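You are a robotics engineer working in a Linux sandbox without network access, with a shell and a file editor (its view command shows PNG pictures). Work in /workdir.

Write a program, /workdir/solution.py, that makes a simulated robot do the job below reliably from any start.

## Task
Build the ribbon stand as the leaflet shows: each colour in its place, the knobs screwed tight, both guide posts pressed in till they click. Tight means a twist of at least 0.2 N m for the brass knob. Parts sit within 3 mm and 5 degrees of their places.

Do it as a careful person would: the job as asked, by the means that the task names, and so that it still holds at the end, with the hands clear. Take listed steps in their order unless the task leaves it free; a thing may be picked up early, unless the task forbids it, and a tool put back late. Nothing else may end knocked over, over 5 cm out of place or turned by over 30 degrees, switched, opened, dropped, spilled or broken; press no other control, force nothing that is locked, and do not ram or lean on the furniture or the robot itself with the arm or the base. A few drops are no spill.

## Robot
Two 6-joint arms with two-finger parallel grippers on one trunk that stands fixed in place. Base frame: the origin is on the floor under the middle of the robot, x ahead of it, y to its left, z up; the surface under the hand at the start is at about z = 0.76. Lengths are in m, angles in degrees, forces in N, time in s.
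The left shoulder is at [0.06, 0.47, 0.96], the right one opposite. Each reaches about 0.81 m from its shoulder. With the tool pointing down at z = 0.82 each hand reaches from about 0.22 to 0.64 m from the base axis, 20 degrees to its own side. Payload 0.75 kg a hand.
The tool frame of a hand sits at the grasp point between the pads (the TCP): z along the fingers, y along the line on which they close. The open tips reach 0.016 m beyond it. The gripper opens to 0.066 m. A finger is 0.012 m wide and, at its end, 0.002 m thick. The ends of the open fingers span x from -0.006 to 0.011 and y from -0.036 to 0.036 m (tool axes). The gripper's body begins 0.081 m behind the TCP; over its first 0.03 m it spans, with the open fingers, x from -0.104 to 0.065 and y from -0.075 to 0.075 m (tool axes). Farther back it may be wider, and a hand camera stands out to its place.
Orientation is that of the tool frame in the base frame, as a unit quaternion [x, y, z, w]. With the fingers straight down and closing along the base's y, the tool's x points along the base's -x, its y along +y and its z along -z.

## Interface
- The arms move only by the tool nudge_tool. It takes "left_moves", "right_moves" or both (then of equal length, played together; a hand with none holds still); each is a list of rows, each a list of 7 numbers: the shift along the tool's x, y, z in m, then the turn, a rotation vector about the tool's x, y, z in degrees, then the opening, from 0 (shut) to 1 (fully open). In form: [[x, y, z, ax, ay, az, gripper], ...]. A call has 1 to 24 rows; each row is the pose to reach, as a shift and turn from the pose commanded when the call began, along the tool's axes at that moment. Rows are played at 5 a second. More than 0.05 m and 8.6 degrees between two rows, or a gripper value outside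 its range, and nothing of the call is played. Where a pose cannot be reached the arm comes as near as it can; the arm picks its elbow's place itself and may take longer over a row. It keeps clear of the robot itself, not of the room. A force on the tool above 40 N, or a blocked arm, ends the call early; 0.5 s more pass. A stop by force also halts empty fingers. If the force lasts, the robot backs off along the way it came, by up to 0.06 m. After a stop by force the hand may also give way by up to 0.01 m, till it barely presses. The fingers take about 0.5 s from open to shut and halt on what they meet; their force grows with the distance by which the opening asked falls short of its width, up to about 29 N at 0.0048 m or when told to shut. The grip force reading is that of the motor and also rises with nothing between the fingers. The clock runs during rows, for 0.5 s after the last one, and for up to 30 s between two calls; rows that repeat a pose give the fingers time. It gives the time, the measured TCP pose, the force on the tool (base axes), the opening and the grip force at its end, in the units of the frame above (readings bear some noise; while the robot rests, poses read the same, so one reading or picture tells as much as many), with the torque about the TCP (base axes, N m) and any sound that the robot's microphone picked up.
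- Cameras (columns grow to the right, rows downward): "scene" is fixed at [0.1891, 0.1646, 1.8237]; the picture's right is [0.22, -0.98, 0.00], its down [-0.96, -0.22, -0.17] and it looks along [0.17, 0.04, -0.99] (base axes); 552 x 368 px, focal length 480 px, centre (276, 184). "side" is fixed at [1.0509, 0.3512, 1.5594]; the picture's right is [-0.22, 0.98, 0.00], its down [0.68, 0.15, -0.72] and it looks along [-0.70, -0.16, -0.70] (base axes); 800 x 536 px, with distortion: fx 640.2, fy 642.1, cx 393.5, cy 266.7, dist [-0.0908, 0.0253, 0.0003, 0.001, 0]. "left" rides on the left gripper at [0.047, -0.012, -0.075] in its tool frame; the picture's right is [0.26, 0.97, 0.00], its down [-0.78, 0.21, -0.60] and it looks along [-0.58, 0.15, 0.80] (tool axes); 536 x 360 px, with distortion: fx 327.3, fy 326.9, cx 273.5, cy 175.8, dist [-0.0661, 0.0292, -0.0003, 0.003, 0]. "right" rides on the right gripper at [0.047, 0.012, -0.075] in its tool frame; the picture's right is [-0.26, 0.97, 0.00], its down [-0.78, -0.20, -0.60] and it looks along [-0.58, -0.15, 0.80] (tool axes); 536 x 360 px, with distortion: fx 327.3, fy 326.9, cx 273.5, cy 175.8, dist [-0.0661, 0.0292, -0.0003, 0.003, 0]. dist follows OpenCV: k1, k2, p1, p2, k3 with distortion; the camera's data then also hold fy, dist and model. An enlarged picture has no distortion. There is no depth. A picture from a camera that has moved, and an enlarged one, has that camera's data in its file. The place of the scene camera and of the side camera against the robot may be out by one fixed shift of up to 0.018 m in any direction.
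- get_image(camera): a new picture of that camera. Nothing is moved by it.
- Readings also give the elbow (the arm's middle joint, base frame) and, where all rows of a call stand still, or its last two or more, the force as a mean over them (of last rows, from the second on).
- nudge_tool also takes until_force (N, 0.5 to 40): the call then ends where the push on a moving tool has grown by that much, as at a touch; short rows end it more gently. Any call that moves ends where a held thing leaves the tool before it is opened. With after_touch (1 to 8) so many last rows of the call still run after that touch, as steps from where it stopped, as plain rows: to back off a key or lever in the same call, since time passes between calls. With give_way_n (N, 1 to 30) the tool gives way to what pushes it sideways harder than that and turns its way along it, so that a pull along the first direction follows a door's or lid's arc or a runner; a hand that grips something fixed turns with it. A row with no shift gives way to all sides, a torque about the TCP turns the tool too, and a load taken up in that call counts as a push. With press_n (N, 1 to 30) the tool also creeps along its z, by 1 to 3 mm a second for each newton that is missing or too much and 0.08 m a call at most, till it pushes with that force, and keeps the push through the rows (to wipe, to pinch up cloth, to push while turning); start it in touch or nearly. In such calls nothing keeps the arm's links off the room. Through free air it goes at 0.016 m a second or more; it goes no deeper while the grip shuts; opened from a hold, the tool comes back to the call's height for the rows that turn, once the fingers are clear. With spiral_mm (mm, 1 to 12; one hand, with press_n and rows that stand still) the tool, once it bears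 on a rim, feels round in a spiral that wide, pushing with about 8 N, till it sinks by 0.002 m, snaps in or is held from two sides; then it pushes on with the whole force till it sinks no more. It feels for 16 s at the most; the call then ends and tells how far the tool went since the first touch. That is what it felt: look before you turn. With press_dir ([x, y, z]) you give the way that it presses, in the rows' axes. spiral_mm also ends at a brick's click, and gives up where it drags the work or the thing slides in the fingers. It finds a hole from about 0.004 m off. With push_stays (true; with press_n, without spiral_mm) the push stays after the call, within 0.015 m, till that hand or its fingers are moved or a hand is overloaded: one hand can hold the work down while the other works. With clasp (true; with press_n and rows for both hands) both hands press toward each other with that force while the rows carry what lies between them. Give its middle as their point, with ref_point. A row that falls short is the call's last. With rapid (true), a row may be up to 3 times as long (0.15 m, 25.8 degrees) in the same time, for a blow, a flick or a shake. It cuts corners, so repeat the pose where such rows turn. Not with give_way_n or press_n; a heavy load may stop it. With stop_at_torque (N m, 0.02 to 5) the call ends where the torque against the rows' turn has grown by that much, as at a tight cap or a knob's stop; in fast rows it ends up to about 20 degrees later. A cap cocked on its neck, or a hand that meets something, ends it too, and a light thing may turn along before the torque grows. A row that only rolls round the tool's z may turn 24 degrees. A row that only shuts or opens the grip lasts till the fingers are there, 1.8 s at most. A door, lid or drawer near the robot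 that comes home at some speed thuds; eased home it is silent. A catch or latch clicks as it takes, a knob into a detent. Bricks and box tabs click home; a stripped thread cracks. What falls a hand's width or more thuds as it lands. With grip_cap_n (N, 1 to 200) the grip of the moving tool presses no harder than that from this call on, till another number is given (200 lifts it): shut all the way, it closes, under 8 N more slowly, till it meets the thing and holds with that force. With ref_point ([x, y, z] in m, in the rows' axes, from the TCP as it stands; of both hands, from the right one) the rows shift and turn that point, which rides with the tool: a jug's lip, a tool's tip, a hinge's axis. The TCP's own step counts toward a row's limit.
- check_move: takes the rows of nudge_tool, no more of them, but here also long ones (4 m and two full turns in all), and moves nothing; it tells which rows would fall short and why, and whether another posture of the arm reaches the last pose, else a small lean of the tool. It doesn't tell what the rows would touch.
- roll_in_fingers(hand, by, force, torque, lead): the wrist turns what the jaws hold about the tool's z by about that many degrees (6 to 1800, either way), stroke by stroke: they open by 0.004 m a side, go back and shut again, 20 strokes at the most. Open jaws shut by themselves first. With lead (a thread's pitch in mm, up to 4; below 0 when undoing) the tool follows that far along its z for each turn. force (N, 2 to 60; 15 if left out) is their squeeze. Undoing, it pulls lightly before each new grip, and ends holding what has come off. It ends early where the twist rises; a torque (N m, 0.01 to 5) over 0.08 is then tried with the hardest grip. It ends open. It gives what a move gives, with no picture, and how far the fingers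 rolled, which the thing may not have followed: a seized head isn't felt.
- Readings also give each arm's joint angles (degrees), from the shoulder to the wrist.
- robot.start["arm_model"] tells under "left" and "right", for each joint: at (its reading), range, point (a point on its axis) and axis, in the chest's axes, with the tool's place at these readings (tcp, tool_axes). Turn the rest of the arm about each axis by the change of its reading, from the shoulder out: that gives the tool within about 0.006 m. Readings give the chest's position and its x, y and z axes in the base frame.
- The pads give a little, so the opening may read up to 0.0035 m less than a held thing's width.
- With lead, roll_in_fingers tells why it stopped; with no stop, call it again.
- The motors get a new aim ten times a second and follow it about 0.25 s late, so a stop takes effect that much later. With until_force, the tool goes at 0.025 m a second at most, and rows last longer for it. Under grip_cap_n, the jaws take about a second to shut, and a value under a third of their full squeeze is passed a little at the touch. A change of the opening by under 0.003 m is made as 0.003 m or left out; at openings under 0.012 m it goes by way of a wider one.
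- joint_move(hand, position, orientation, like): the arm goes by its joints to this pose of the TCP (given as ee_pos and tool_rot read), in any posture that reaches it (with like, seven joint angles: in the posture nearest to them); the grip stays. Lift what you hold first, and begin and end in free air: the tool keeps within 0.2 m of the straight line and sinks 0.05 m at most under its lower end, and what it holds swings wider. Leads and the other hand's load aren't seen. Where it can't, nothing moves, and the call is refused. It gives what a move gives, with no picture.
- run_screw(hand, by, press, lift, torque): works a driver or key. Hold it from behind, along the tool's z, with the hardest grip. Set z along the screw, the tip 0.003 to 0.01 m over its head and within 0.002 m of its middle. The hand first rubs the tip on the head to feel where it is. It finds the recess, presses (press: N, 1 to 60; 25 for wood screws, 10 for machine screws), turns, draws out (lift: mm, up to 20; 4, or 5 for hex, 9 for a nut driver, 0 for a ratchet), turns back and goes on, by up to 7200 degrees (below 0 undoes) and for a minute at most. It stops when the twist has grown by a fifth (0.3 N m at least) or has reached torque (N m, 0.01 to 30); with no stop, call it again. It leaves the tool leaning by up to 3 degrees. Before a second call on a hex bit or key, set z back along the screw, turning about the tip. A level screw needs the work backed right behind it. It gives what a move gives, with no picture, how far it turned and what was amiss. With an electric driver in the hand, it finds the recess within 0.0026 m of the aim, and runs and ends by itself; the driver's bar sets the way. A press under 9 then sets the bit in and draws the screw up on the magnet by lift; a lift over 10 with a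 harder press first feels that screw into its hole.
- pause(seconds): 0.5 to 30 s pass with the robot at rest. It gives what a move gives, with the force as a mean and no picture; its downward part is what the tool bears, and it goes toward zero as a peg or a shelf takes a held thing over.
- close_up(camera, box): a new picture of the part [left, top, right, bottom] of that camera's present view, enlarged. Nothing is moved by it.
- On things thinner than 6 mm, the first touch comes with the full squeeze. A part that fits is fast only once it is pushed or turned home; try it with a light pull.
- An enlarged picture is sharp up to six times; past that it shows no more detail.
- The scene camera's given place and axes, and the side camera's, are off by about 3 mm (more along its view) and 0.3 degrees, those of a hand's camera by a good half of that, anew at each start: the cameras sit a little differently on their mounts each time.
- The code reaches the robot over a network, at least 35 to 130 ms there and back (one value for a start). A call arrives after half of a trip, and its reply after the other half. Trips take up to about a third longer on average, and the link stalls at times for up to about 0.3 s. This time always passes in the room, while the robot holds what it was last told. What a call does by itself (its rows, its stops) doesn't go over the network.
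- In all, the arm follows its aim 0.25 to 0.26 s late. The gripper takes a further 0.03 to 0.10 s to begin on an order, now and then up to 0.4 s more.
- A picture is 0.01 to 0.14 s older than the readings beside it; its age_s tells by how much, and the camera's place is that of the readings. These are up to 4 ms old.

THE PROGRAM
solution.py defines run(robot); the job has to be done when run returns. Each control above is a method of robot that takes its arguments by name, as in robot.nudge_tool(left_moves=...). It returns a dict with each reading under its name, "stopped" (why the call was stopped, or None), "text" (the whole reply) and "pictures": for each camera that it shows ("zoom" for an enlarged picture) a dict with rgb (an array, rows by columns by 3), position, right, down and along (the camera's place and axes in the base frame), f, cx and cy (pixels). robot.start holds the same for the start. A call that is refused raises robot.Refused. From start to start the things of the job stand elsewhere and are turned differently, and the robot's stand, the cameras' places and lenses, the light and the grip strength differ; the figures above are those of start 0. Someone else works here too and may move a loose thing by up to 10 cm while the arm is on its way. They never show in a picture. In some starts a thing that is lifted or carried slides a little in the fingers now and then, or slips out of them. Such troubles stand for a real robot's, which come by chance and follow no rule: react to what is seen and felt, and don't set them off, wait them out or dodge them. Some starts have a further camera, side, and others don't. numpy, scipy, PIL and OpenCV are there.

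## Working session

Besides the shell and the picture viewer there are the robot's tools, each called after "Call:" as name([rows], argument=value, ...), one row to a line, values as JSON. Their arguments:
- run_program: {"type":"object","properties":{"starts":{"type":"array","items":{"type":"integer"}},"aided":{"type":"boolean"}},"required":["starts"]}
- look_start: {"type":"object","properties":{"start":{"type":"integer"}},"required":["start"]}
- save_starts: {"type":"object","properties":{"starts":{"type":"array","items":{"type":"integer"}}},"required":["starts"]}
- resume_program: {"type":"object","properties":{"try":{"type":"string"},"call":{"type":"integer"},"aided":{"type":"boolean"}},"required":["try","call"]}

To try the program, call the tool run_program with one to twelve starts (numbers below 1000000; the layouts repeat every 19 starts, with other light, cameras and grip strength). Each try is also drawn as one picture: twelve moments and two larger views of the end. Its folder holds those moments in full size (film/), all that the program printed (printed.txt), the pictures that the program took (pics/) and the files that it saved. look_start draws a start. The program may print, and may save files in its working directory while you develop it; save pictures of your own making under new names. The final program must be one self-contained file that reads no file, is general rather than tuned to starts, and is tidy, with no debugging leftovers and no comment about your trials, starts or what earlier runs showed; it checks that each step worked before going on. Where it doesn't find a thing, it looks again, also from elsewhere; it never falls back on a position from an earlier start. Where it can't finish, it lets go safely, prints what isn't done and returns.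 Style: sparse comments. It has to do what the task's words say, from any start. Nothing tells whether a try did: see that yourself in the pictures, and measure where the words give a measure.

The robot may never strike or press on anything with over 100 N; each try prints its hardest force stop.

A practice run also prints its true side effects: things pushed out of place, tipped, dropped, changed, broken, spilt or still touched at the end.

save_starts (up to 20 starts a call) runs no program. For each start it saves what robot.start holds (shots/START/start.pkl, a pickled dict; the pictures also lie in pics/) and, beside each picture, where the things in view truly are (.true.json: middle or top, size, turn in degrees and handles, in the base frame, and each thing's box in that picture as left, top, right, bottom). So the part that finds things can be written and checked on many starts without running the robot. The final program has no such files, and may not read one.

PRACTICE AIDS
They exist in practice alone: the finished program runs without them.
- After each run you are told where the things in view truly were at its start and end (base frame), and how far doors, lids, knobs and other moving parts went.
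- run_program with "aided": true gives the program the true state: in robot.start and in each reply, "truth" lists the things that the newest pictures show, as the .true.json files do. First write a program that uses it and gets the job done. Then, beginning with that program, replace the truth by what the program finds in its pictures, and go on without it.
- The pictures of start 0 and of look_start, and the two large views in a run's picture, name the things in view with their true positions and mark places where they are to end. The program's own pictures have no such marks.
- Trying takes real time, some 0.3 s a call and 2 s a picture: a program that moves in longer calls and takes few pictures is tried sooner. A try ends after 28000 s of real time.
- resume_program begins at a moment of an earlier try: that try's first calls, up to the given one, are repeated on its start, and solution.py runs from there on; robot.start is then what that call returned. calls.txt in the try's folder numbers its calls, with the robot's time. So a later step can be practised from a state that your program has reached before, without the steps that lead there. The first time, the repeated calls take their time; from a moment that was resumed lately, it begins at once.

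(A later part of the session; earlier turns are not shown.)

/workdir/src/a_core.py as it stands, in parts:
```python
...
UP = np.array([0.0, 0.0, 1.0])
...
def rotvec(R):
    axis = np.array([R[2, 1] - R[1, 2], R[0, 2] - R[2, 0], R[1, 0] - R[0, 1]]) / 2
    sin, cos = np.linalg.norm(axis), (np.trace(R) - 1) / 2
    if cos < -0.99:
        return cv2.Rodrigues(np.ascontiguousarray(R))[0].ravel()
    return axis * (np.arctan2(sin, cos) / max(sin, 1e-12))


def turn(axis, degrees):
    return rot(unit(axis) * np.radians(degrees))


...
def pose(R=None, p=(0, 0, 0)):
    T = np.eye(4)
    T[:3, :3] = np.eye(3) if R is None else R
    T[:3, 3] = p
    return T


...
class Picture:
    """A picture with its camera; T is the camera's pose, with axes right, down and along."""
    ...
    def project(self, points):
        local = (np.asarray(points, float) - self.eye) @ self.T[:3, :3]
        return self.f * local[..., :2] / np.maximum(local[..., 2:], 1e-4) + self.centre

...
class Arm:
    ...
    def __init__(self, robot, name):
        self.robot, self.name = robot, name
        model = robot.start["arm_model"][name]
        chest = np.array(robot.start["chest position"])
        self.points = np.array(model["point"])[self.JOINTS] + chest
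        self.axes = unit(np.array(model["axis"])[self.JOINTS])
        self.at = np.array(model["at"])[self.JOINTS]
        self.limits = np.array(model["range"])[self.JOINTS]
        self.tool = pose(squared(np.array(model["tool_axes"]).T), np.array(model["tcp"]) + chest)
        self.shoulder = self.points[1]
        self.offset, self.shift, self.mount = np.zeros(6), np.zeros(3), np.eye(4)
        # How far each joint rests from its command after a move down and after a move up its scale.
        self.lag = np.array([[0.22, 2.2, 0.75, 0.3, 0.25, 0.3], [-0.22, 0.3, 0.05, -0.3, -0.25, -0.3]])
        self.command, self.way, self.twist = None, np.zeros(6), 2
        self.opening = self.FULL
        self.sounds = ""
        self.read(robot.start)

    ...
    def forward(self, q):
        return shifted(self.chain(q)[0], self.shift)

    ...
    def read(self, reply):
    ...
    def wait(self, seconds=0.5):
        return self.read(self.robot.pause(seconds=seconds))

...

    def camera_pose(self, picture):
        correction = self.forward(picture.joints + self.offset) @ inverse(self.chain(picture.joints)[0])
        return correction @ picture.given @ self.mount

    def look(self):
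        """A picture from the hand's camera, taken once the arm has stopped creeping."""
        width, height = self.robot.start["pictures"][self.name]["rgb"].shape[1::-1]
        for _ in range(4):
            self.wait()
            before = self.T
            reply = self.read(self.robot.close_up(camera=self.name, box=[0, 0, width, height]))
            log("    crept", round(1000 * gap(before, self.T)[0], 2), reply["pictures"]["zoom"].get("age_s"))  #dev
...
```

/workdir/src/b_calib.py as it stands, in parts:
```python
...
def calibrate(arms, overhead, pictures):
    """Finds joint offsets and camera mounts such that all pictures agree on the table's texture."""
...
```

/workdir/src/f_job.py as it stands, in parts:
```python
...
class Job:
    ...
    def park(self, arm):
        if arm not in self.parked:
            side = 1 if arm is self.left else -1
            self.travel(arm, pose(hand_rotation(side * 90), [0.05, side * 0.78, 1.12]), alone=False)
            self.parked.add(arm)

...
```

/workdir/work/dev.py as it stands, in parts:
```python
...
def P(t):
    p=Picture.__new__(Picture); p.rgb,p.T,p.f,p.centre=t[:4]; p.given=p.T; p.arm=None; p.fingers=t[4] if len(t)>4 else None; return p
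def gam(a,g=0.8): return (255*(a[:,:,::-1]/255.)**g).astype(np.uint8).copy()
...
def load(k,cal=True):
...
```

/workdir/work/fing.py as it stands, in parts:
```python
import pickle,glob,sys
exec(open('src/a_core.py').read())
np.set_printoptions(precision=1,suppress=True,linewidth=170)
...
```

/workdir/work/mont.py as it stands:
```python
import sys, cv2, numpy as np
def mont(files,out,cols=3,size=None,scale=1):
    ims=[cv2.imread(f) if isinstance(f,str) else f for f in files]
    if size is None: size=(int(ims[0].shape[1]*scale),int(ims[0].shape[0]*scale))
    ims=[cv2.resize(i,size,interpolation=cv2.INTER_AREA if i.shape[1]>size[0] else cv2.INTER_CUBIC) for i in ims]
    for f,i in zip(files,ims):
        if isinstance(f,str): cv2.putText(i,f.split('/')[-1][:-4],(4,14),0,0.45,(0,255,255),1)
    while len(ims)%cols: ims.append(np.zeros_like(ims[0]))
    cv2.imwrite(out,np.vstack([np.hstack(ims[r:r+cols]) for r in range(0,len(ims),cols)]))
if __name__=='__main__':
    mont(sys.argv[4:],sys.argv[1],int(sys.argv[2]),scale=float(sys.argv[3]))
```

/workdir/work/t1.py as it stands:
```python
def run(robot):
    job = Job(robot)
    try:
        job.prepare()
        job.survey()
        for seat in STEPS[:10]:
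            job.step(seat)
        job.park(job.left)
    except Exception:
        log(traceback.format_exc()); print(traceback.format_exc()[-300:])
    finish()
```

```bash
cd /workdir && python - <<'E'
s=open('src/a_core.py').read()
old=s[s.index('    def camera_pose(self, picture):'):]
new='''    def camera_pose(self, picture):
        return self.forward(picture.joints + self.offset) @ self.camera @ self.mount

    def look(self):
        self.wait()
        width, height = self.robot.start["pictures"][self.name]["rgb"].shape[1::-1]
        picture = Picture(self.robot.close_up(camera=self.name, box=[0, 0, width, height])["pictures"]["zoom"])
        picture.arm, picture.joints, picture.opening = self, self.reading, self.width
        picture.T = self.camera_pose(picture)
        return picture
'''
s=s.replace(old,new)
s=s.replace('''        self.shoulder = self.points[1]
''','''        self.shoulder = self.points[1]
        self.side = 1 if name == "left" else -1
        self.camera = pose(turn(UP, 90 - 15 * self.side) @ turn([1, 0, 0], -37), [0.0472, -0.0125 * self.side, -0.0754])
''')
open('src/a_core.py','w').write(s)
E
cat > work/q3.py <<'E'
exec(open('/workdir/work/dev.py').read())
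def log(n,c,e,x): print(c,e,'L',x[6:15],'R',x[21:30],round(x[36],1))
for k in map(int,sys.argv[1:]):
    arms,O,pics,truth,z=load(k,False)
    if k==4: print([np.degrees(rotvec(a.camera[:3,:3])) for a in arms.values()])
    for p in pics:
        if p.arm: p.T=p.arm.camera_pose(p)
    print(k,end=' ')
    z=calibrate([arms['left'],arms['right']],O,pics)
    pickle.dump({**{n:(a.offset,a.mount,a.shift) for n,a in arms.items()},'O':O.T,'z':z},open(f'/workdir/work/ncal{k}.pkl','wb'))
E
export OMP_NUM_THREADS=1; (python work/q3.py 4 0 7 > work/c0.txt 2>&1 & python work/q3.py 13 9 2 > work/c1.txt 2>&1; wait); cat work/c0.txt work/c1.txt; cat work/calall.py | head -20
```

```text
[array([-31.49, -24.16,  72.22]), array([-25.9 , -33.75, 100.87])]
4 4937 0.6 L [-0.34  0.1  -2.79  0.35  0.07  0.08 -0.    0.01  0.15] R [ 0.7   0.54 -1.17  0.56  0.06  0.01 -0.   -0.01 -0.11] -2.7
0 4903 0.47 L [ 2.24  0.4   1.38  0.17  0.01  0.   -0.03  0.39 -0.03] R [-1.5  -0.76  0.06  0.26 -0.26 -0.19  0.02 -0.39  0.06] -1.9
7 5582 0.49 L [-0.48  1.87 -0.8   0.28 -0.   -0.01  0.06  0.5  -0.03] R [ 0.98 -0.44 -1.27  0.21  0.01  0.01 -0.06 -0.49  0.01] 1.7
13 5165 0.55 L [-0.39 -0.05 -4.05  0.45 -0.    0.02  0.02 -0.48  0.09] R [ 0.3  -1.41  1.08  0.26  0.09  0.05 -0.02  0.48 -0.07] -1.5
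9 6172 0.43 L [ 2.74 -0.22  3.72  0.54  0.11  0.05  0.03 -0.23  0.05] R [ 0.57 -2.81  0.99  0.01 -0.03 -0.03 -0.03  0.23 -0.04] -1.0
2 5147 0.5 L [ 0.31 -1.15  1.51  0.29  0.01  0.03  0.    0.08 -0.01] R [ 0.32  1.15  1.64  0.13  0.09  0.08  0.   -0.08  0.03] -1.6
exec(open('/workdir/work/dev.py').read())
src=open('/workdir/work/t_data.py').read(); exec(src[:src.index('VIEWS')])
cv2.setNumThreads(1)
for k in map(int,sys.argv[1:]):
    t=time.time(); arms,O,pics,truth,_=load(k,False)
    try: z=calibrate((arms['left'],arms['right']),O,pics)
    except Trouble as e: print(k,'TROUBLE',e); continue
    c={n:(a.offset,a.mount,a.shift) for n,a in arms.items()}; c['O']=O.T; c['z']=z
    pickle.dump(c,open(f'/workdir/work/cal{k}.pkl','wb')); print(k,'time',round(time.time()-t),flush=True)
```

```bash
cd /workdir && sed -i 's/turn(\[1, 0, 0\], -37)/turn([1, 0, 0], -36.6)/' src/a_core.py && cat > work/q4.py <<'E'
exec(open('/workdir/work/dev.py').read())
rows=[]
for k in (4,0,7,13,9,2):
    arms,O,pics,truth,z=load(k,False)
    a=arms['left']
    if k==4: print([np.degrees(rotvec(a.camera[:3,:3])) for a in arms.values()])
    ps=[p for p in pics if p.arm is a]
    m=np.mean([p.rgb for p in ps],0).astype(np.uint8); p=ps[0]
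    print(k,p.f,p.centre,p.opening)
    q=P((m,a.camera,p.f,p.centre)); col=[]
    for s in(-1,1):
        c=q.project(np.array([0.004,s*0.033,0.016])); 
        im=cv2.warpAffine(gam(m,0.7),np.float32([[6,0,130-6*c[0]],[0,6,130-6*c[1]]]),(260,260),flags=cv2.INTER_CUBIC)
        for x in(-0.003,0.011):
            for y in (0.033,0.0355):
                u=(q.project(np.array([x,s*y,0.016]))-c)*6+130; cv2.circle(im,tuple(u.astype(int).tolist()),2,(0,255,0),-1)
        col.append(im)
    rows.append(np.vstack(col))
cv2.imwrite('work/a.png',np.hstack(rows))
E
python work/q4.py
```

```text
[array([-31.15, -23.9 ,  72.28]), array([-25.62, -33.39, 100.96])]
4 310.7 [275.3 173.7] 0.0659
0 310.7 [275.3 173.7] 0.0659
7 310.7 [275.3 173.7] 0.0659
13 310.7 [275.3 173.7] 0.066
9 310.7 [275.3 173.7] 0.0661
2 310.7 [275.3 173.7] 0.0661
```

View /workdir/work/a.png

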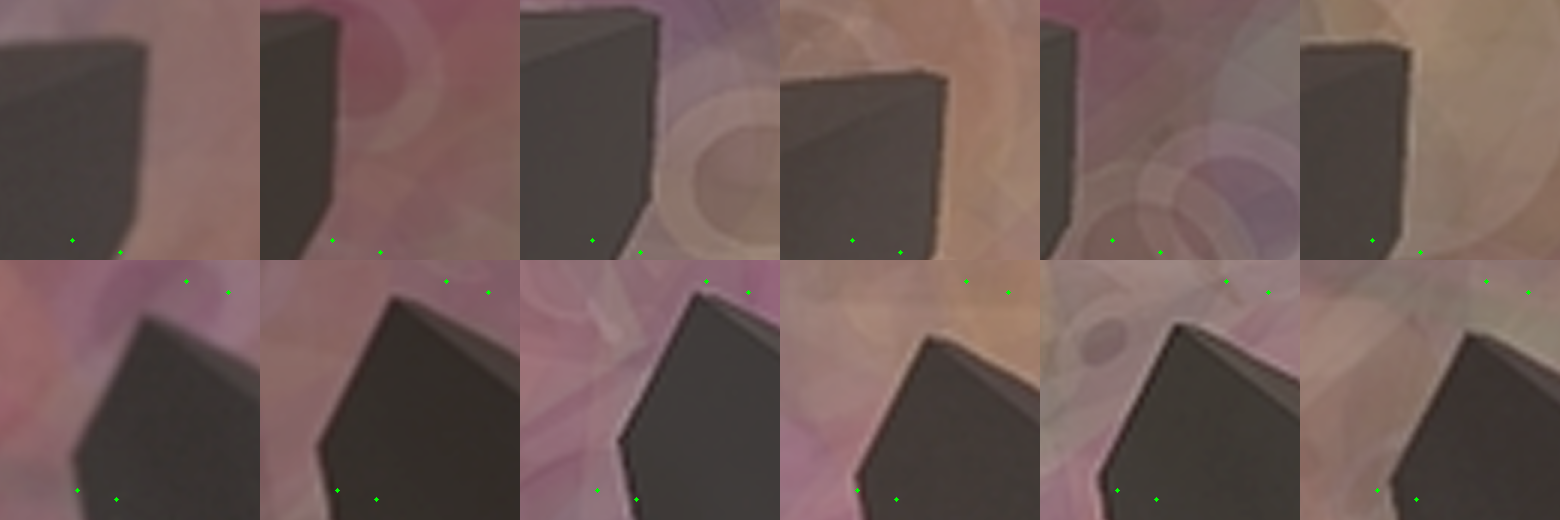

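```bash
cd /workdir && cat > work/q4.py <<'E'
exec(open('/workdir/work/dev.py').read())
rows=[]
for k in (4,0,7,13,9,2):
    arms,O,pics,truth,z=load(k,False); col=[]
    for a in arms.values():
        c=pickle.load(open(f'work/ncal{k}.pkl','rb'))
        cam=pose(turn(UP, 90 - 15 * a.side) @ turn([1, 0, 0], -37), [0.0472, -0.0125 * a.side, -0.0754])@c[a.name][1]
        ps=[p for p in pics if p.arm is a]
        m=np.mean([p.rgb for p in ps],0).astype(np.uint8); p=ps[0]
        q=P((m,cam,p.f,p.centre))
        for s in(-1,1):
            c=q.project(np.array([0.004,s*0.033,0.016])); 
            im=cv2.warpAffine(gam(m,0.7),np.float32([[4,0,130-4*c[0]],[0,4,110-4*c[1]]]),(260,220),flags=cv2.INTER_CUBIC)
            for x in(-0.003,0.011):
                for y in (0.033,0.0355):
                    u=(q.project(np.array([x,s*y,0.016]))-c)*4+[130,110]; cv2.circle(im,tuple(u.astype(int).tolist()),2,(0,255,0),-1)
            col.append(im)
    rows.append(np.vstack(col))
cv2.imwrite('work/a.png',np.hstack(rows))
E
python work/q4.py
```

```text
(no output)
```

View /workdir/work/a.png

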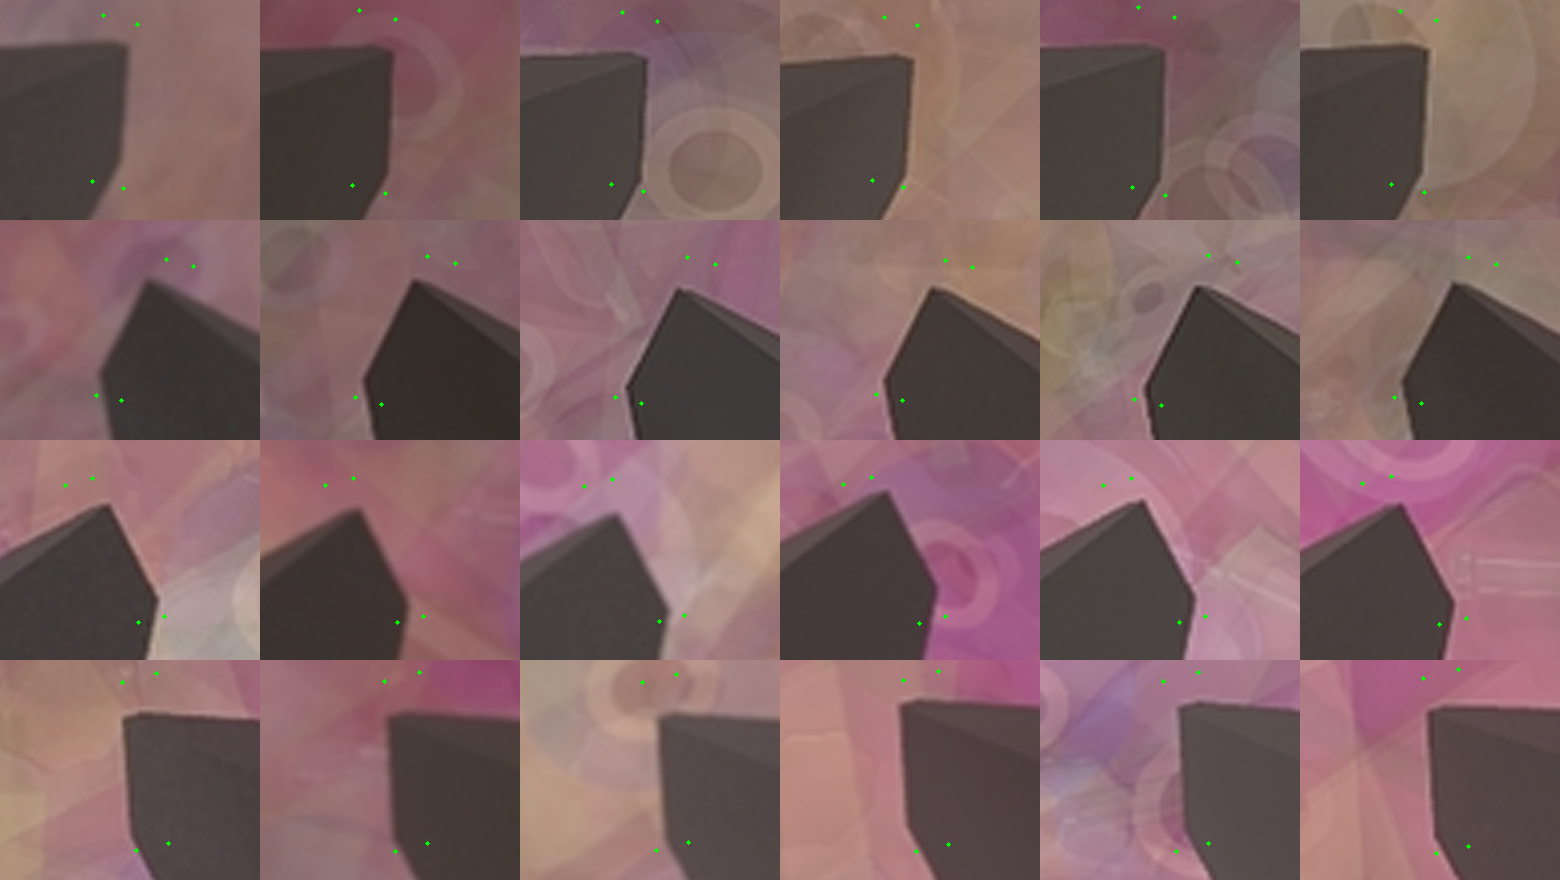

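```bash
cd /workdir && sed -i 's/side = 1 if arm is self.left else -1/pass/; s/hand_rotation(side \* 90), \[0.05, side \* 0.78/hand_rotation(arm.side * 90), [0.05, arm.side * 0.78/' src/f_job.py && sed -i '/^            pass$/d' src/f_job.py && cat src/*.py work/devlog.py work/t1.py > solution.py && python -c "import ast;ast.parse(open('solution.py').read())"
```

```text
(no output)
```

Call:
run_program(starts=[1904,1913])

```text
start 1904: the program ran to its end; ended at 229 s after 121 calls; force stops 0; side effects: none; picture: runs/014_start1904/film.png
truly, at the start (base frame, m): ribbon stand base middle [0.404, 0.23, 0.808], turned -33.0 degrees; spacer ring middle [0.335, 0.616, 0.773], turned -126.0 degrees; wide red reel middle [0.305, 0.706, 0.774], turned -28.0 degrees; narrow white reel middle [0.48, -0.006, 0.776], turned -90.0 degrees; spacer ring middle [0.358, 0.542, 0.773], turned -73.0 degrees; wide yellow reel middle [0.304, 0.461, 0.782], turned 31.0 degrees; narrow purple reel middle [0.296, 0.021, 0.776], turned 158.0 degrees; spacer ring middle [0.379, 0.485, 0.773], turned -85.0 degrees; wide green reel middle [0.391, 0.725, 0.774], turned 92.0 degrees; narrow blue reel middle [0.4, -0.006, 0.776], turned -90.0 degrees; top bar middle [0.444, 0.525, 0.781], turned -90.0 degrees; brass knob middle [0.29, -0.079, 0.778], turned -66.0 degrees; brass knob middle [0.407, -0.118, 0.778], turned -113.0 degrees; brass knob middle [0.484, -0.139, 0.778], turned -13.0 degrees; guide post middle [0.392, -0.163, 0.775], turned -21.0 degrees; guide post middle [0.27, -0.145, 0.771], turned -106.0 degrees
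truly, at the end (base frame, m): ribbon stand base middle [0.404, 0.23, 0.808], turned -33.0 degrees; spacer ring middle [0.335, 0.616, 0.773], turned -126.0 degrees; wide red reel middle [0.305, 0.706, 0.774], turned -28.0 degrees; narrow white reel middle [0.48, -0.006, 0.776], turned -90.0 degrees; spacer ring middle [0.392, 0.596, 0.773], turned -74.0 degrees; wide yellow reel middle [0.304, 0.461, 0.782], turned 31.0 degrees; narrow purple reel middle [0.296, 0.021, 0.776], turned 158.0 degrees; spacer ring middle [0.379, 0.485, 0.773], turned -85.0 degrees; wide green reel middle [0.391, 0.725, 0.774], turned 92.0 degrees; narrow blue reel middle [0.4, -0.006, 0.776], turned -90.0 degrees; top bar middle [0.444, 0.525, 0.781], turned -90.0 degrees; brass knob middle [0.29, -0.079, 0.778], turned -66.0 degrees; brass knob middle [0.407, -0.118, 0.778], turned -113.0 degrees; brass knob middle [0.484, -0.139, 0.778], turned -13.0 degrees; guide post middle [0.392, -0.163, 0.775], turned -21.0 degrees; guide post middle [0.27, -0.145, 0.771], turned -106.0 degrees
)
  File "solution.py", line 1329, in fetch
    self.pick(self.left, thing, hold, take)
    ~~~~~~~~~^^^^^^^^^^^^^^^^^^^^^^^^^^^^^^
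  File "solution.py", line 1209, in pick
    raise Trouble("the %s is not where it was seen" % thing.name)
<run_path>.Trouble: the spacer ring is not where it was seen

start 1913: the program ran to its end; ended at 754 s after 561 calls; force stops 0; side effects: none; picture: runs/014_start1913/film.png
truly, at the start (base frame, m): ribbon stand base middle [0.472, 0.291, 0.808], turned 25.0 degrees; spacer ring middle [0.507, 0.806, 0.765], turned 127.0 degrees; wide red reel middle [0.342, 0.627, 0.782], turned 0.0 degrees; narrow white reel middle [0.559, 0.125, 0.776], turned -175.0 degrees; spacer ring middle [0.425, 0.713, 0.773], turned 33.0 degrees; wide yellow reel middle [0.363, 0.487, 0.782], turned 7.0 degrees; narrow purple reel middle [0.372, 0.105, 0.776], turned -93.0 degrees; spacer ring middle [0.486, 0.478, 0.771], turned 14.0 degrees; wide green reel middle [0.338, 0.758, 0.782], turned 37.0 degrees; narrow blue reel middle [0.452, 0.101, 0.776], turned -93.0 degrees; top bar middle [0.494, 0.625, 0.781], turned -90.0 degrees; brass knob middle [0.395, 0.038, 0.778], turned 172.0 degrees; brass knob middle [0.525, -0.053, 0.778], turned -18.0 degrees; brass knob middle [0.515, -0.004, 0.778], turned 96.0 degrees; guide post middle [0.46, -0.005, 0.776], turned -168.0 degrees; guide post middle [0.515, 0.071, 0.776], turned -136.0 degrees
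truly, at the end (base frame, m): ribbon stand base middle [0.471, 0.292, 0.808], turned 26.0 degrees; spacer ring middle [0.537, 0.343, 0.787], turned 173.0 degrees; wide red reel middle [0.389, 0.272, 0.807], turned 45.0 degrees; narrow white reel middle [0.39, 0.272, 0.83], turned -146.0 degrees; spacer ring middle [0.462, 0.308, 0.787], turned 108.0 degrees; wide yellow reel middle [0.462, 0.307, 0.807], turned -23.0 degrees; narrow purple reel middle [0.462, 0.308, 0.83], turned 26.0 degrees; spacer ring middle [0.389, 0.272, 0.787], turned -41.0 degrees; wide green reel middle [0.537, 0.343, 0.807], turned -37.0 degrees; narrow blue reel middle [0.536, 0.344, 0.83], turned -35.0 degrees; top bar middle [0.463, 0.308, 0.845], turned -154.0 degrees; brass knob middle [0.395, 0.038, 0.778], turned 172.0 degrees; brass knob middle [0.525, -0.053, 0.778], turned -18.0 degrees; brass knob middle [0.515, -0.004, 0.778], turned 96.0 degrees; guide post middle [0.461, -0.007, 0.776], turned -78.0 degrees; guide post middle [0.517, 0.069, 0.776], turned -47.0 degrees
```

```bash
cd /workdir && head -2 runs/014_start1913/log.txt | cut -c1-200; grep -E "trim |settle" runs/014_start1913/log.txt | sed 's/  */ /g' | cut -c1-190 | sed -n 1,62p; grep -E "#[0-9]+ (held|fit base)|seated|lowered" runs/014_start1913/log.txt | tail -32 | sed 's/  */ /g'
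```

```text
calibration 3615 0.72 [ 0.93  0.32 -0.72 -3.74  1.15 -3.15 -0.07  0.11 -0.34 -0.01 -0.12 -0.07  0.04 -0.21  0.05  1.59 -0.45  0.64 -3.21 -2.7  -1.17  0.37 -1.56  1.12  0.03  0.09  0.05 -0.04
  0.2  -0.05  4.39  8.24 -2.95 -0.01  0.09  0.55  0.03]
 settle [-0.1 0.44 0. ] 0.11
 settle [ 0.74 -0.88 -0.15] 0.23
 trim [ 0.21 -0.28 -0. ] lag0 [0.19 0.14 0.02] cmd [ 0.47 -0.28 0. ] got [-0.03 0.03 0.14 0.28 -0.25 -0.02] then [ 0. 0.01 0.03 -0. -0.02 0.01]
 settle [ 1.46 -0.22 1.11] 0.36
 trim [-0.17 -0.37 -0. ] lag0 [0. 0.15 0. ] cmd [-0.47 -0.37 0. ] got [-0.02 0.12 -0.08 -0.02 -0.11 -0. ] then [ 0. 0.02 -0.01 -0. -0. 0. ]
 settle [ 0.88 -0.3 1.83] 0.35
 trim [-0. -0.25 -0. ] lag0 [0.46 0.42 0. ] cmd [ 0. -0.25 0. ] got [-0.12 0.03 -0.02 0.09 -0.12 -0.39] then [ 0. -0.04 0.07 -0.04 -0.12 0.04]
 settle [ 0.46 -0.74 2.06] 0.14
 trim [ 0.2 -0.19 -0. ] lag0 [ 0.51 0.43 -0.35] cmd [ 0.7 -0.19 0. ] got [-0.01 0.06 -0.06 0.12 -0.49 0.28] then [ 0.01 -0.01 0.04 -0.02 -0.02 0.04]
 settle [-1.16 0.09 2.63] 0.52
 trim [ 0.14 0.3 -0. ] lag0 [-0.08 0.12 -0.02] cmd [0.14 0.63 0. ] got [-0. 0.03 -0.02 0.06 0.24 0.07] then [ 0.01 0.01 0.03 0. -0.02 0.02]
 settle [-0.12 0.03 2.92] 0.63
 settle [-0.96 -1.65 -0.2 ] 0.11
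 trim [ 0.59 0.04 -0. ] lag0 [ 0.19 0.4 -0.19] cmd [0.79 0.4 0. ] got [ 0.11 0.12 0.1 0.36 -0.13 0.11] then [ 0.01 0.04 -0.02 -0.02 0.1 -0.06]
 settle [ 0.58 -0.33 1.15] 0.24
 trim [ 0.01 -0.18 -0. ] lag0 [-0.26 -0.03 -0.14] cmd [ 0. -0.45 0. ] got [-0. 0.01 0.03 0.09 -0.12 0.04] then [ 0.01 0.01 0.07 0. -0.05 -0. ]
 settle [ 0.79 -0.08 1.76] 0.32
 trim [-0.11 -0.19 -0. ] lag0 [-0.17 0.24 -0.1 ] cmd [-0.54 -0.19 0. ] got [ 0.16 -0.03 0.06 -0.36 -0.21 0.2 ] then [-0.01 0.05 -0.01 0.01 0.07 -0. ]
 settle [ 0.68 -0.14 2.23] 0.18
 trim [-0.06 -0.18 -0. ] lag0 [0.02 0.29 0.09] cmd [-0.06 -0.18 0. ] got [-0.01 -0.03 0.05 -0.01 -0. -0. ] then [ 0. 0.01 0. 0. -0.01 -0. ]
 settle [ 0.88 -0.33 2.32] 0.18
 trim [-0.03 -0.25 -0. ] lag0 [0.06 0.45 0.09] cmd [ 0. -0.25 0. ] got [ 0.03 0.02 0.02 -0.12 -0.69 0.05] then [ 0.03 0.02 0.01 -0.05 0.01 0.05]
 settle [-1.18 0.6 2.84] 0.13
 trim [-0. 0.35 -0. ] lag0 [-0.11 0.02 0.19] cmd [0. 0.43 0. ] got [-0.09 0.04 0.02 0.09 0.3 -0.1 ] then [ 0. -0. 0.05 0. -0.03 -0. ]
 settle [ 0.02 -0.35 3.33] 0.16
 settle [-1.83 -0.46 0. ] 0.03
 trim [-0.22 0.48 0. ] lag0 [-0.06 0.43 -0.02] cmd [-0.39 0.78 0. ] got [-0.06 0.01 -0.02 -0.01 0.03 -0.05] then [-0.01 0.01 -0.01 -0. 0. -0.01]
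 settle [-1.52 -0.96 -0.01] 0.05
 trim [-0.02 0.49 -0. ] lag0 [ 0.32 -0.32 -0.07] cmd [0. 0.49 0. ] got [-0.05 0.03 -0.04 -0.02 0.6 0.01] then [-0. 0.01 -0.03 -0. 0. -0. ]
 settle [ 0.35 -0.3 0.07] 0.1
 settle [-0.82 -0.79 -0.03] 0.07
 trim [ 0.07 0.3 -0. ] lag0 [ 0.35 0.17 -0.22] cmd [0.4 0.41 0. ] got [0.11 0.06 0.03 0. 0.03 0.09] then [ 0.03 -0.03 0.12 -0.04 -0.12 0.04]
 settle [-0.62 0.48 0.85] 0.03
 settle [-0.47 0.62 0.57] 0.1
 trim [-0.13 0.17 -0. ] lag0 [-0.17 -0.06 -0.02] cmd [-0.38 0.14 0. ] got [-0.19 0.05 0.18 0.05 -0.12 -0.12] then [-0.01 -0. 0.05 0.01 -0.02 -0.01]
 settle [-0.02 -0.97 1.96] 0.2
 trim [ 0.28 -0.09 -0. ] lag0 [ 0.27 -0.33 -0.15] cmd [ 0.56 -0.36 0. ] got [ 0. 0.04 -0.02 0.1 0.04 0.08] then [-0.01 0.02 -0.01 -0. 0.02 -0.01]
 settle [ 0.23 -0.76 2.26] 0.33
 trim [ 0.2 -0.13 -0. ] lag0 [-0.19 0.08 -0.08] cmd [ 0.2 -0.13 0. ] got [-0.02 0.05 0.13 0.4 -0.37 -0.02] then [-0. 0.01 0.05 -0. -0.04 -0.01]
 settle [0.41 0.42 3.54] 0.53
 trim [-0.15 -0.07 -0. ] lag0 [ 0.02 -0.19 -0.11] cmd [-0.27 -0.07 0. ] got [-0.01 -0.05 0.12 -0.19 -0.06 -0.02] then [-0. 0.03 -0.02 -0. 0.02 -0. ]
 settle [ 0.54 -0.42 3.81] 0.43
 trim [ 0.07 -0.18 -0. ] lag0 [ 0.09 -0.16 -0.13] cmd [ 0.22 -0.18 0. ] got [ 0.01 -0. -0. -0.02 0. 0.03] then [ 0.01 0.01 -0.02 0. 0. 0.01]
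 settle [ 0.44 -0.32 3.81] 0.44
 trim [ 0.05 -0.14 -0. ] lag0 [-0.14 0.02 -0.09] cmd [ 0.05 -0.14 0. ] got [ 0.01 0.06 -0.07 0.36 0.04 -0.17] then [-0. 0.01 -0.02 -0. 0. -0. ]
 settle [0.56 0.96 3.86] 0.44
 trim [-0.32 -0.06 -0. ] lag0 [ 0.16 0.2 -0.27] cmd [-0.33 -0.06 0. ] got [-0.07 -0.03 0.05 -0.03 -0.21 0.03] then [-0.01 0.01 0.01 -0. -0.01 -0.01]
 settle [-0.21 0.42 3.95] 0.53
 trim [-0.09 0.08 -0. ] lag0 [ 0.46 0.03 -0.25] cmd [-0.09 0.12 0. ] got [ 0.05 0.05 -0.05 -0.2 0.08 0.04] then [ 0. 0.01 0. 0. -0.01 -0. ]
 settle [0.09 1.56 0. ] 0.24
 trim [-0.35 -0.26 -0. ] lag0 [0.04 0.16 0.1 ] cmd [-0.35 -0.26 0. ] got [-0.02 0.11 0.52 0.02 -0.75 -0.33] then [-0.01 -0.01 0.05 -0. -0.04 -0.01]
 settle [0.53 1.68 3.91] -0.05
 trim [-0.28 -0.39 0. ] lag0 [ 0.41 -0.38 -0.23] cmd [-0.28 -0.39 0. ] got [ 0.05 0.01 0.01 -0.66 0.02 0.25] then [ 0.01 0.01 -0.02 0. -0. 0. ]
 settle [1.64 0.38 4.07] -0.06
 trim [ 0.2 -0.41 -0. ] lag0 [0.04 0.03 0.02] cmd [ 0.43 -0.41 0. ] got [-0.01 -0.01 0.03 0.15 -0.35 -0.05] then [ 0.01 0.02 -0.04 0. -0. 0.01]
 settle [0.26 0.02 4.12] -0.06
 settle [-0.2 1.28 0.72] -0.05
 trim [-0.29 -0.21 0. ] lag0 [-0.01 0.03 -0.06] cmd [-0.33 -0.21 0. ] got [ 0.01 0.23 0.02 0.07 0.01 -0.02] then [-0. 0.02 -0.03 -0. -0. -0. ]
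 settle [0.24 2.02 3.03] -0.05
 trim [-0.46 -0.33 0. ] lag0 [ 0.39 0.26 -0.08] cmd [-0.46 -0.33 0. ] got [ 0.13 0.06 -0.03 -0.68 -0.42 0.11] then [0. 0. 0. 0. 0. 0.]
 settle [-0.29 0.25 3.52] -0.31
 settle [-0.2 0.86 -0.95] 0.12
 #53 held white reel 0.71 [-0.3 0.1 0.1] [ 0.4 -0. -0.1] G [ 4.7 0. 18.5] [-0.17 0.01 -0.98] w 54.6
 #54 held white reel 0.68 [ 0.1 -0. -0. ] [ 0.1 0.1 -0. ] G [ 4.8 -0. 18.5] [-0.17 0.01 -0.98] w 54.6
 #55 fit base 0.49 [ 0. -0.1 -0. ] [ 0. 0. -0.1] 
 lowered [ 0.15 -0.18 0.26]
 lowered [ 0.2 -0.7 0.4]
 lowered [ 0.23 -0.73 2.02]
 #56 fit base 0.61 [-0.2 -0.2 0.1] [-0. -0.1 -0. ] 
 seated True [ 0.02 -0.95 1.56] 0.4
 #62 held purple reel 0.92 [-0.2 0.2 -0.1] [-0.1 0. -0. ] G [ 2.8 0.2 15.7] [ 0.01 -0. -1. ] w 54.6
 #63 held purple reel 0.89 [0. 0. 0.] [ 0. 0.4 -0. ] G [ 2.9 0.3 15.7] [ 0. -0. -1.] w 54.6
 #64 fit base 0.67 [-0.1 0.5 0.1] [-0.1 -0. 0.2] 
 lowered [-0.66 0.05 -0.06]
 lowered [-0.09 0. 0.63]
 lowered [-0.41 0.02 1.4 ]
 #65 fit base 0.70 [-0.3 -0. 0. ] [-0. 0. -0.1] 
 seated True [-0.26 0.01 0.65] 0.8
 #71 held blue reel 0.89 [-0.5 0.1 0.1] [-0.1 -0.7 -0. ] G [ 2.3 0.2 16.1] [ 0.03 -0.01 -1. ] w 54.6
 #72 held blue reel 0.88 [ 0.2 0. -0.1] [-0.1 1.2 -0. ] G [ 2.7 0.2 16. ] [ 0. -0.01 -1. ] w 54.6
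 #73 fit base nan [-0.1 0.3 -0.3] [-0. 0.1 0.2] 
 lowered [ 0.28 -0.62 -1.14]
 lowered [-0. -0.66 -0.55]
 lowered [-0.04 -0.58 1.24]
 #74 fit base 0.70 [ 0. 0.4 -0. ] [-0.1 0. 0.1] 
 seated True [-0.79 -0.07 1.16] 0.6
 #78 held top bar 0.77 [ 0.4 0.4 -0.2] [ 0.5 0.1 -0. ] G [ 2.6 0.3 15. ] [ 0.01 0.01 -1. ] w 23.5
 #79 held top bar 0.76 [ 0.2 -0. -0. ] [-0.1 -0.1 0.1] G [ 2.8 0.3 14.9] [ 0.01 0.01 -1. ] w 23.5
 #80 fit base nan [-0.4 0.8 0.1] [ 0. 0. -0.1] 
 lowered [-0.02 -0.16 -0.89]
 lowered [-0.23 -0.11 -1.14]
 lowered [ 0.06 -0.39 0.17]
 #81 fit base 0.69 [ 0.2 -0.6 0.2] [ 0.1 -0. 0. ] 
 seated True [ 0.32 -0.44 0.65] 0.8
```

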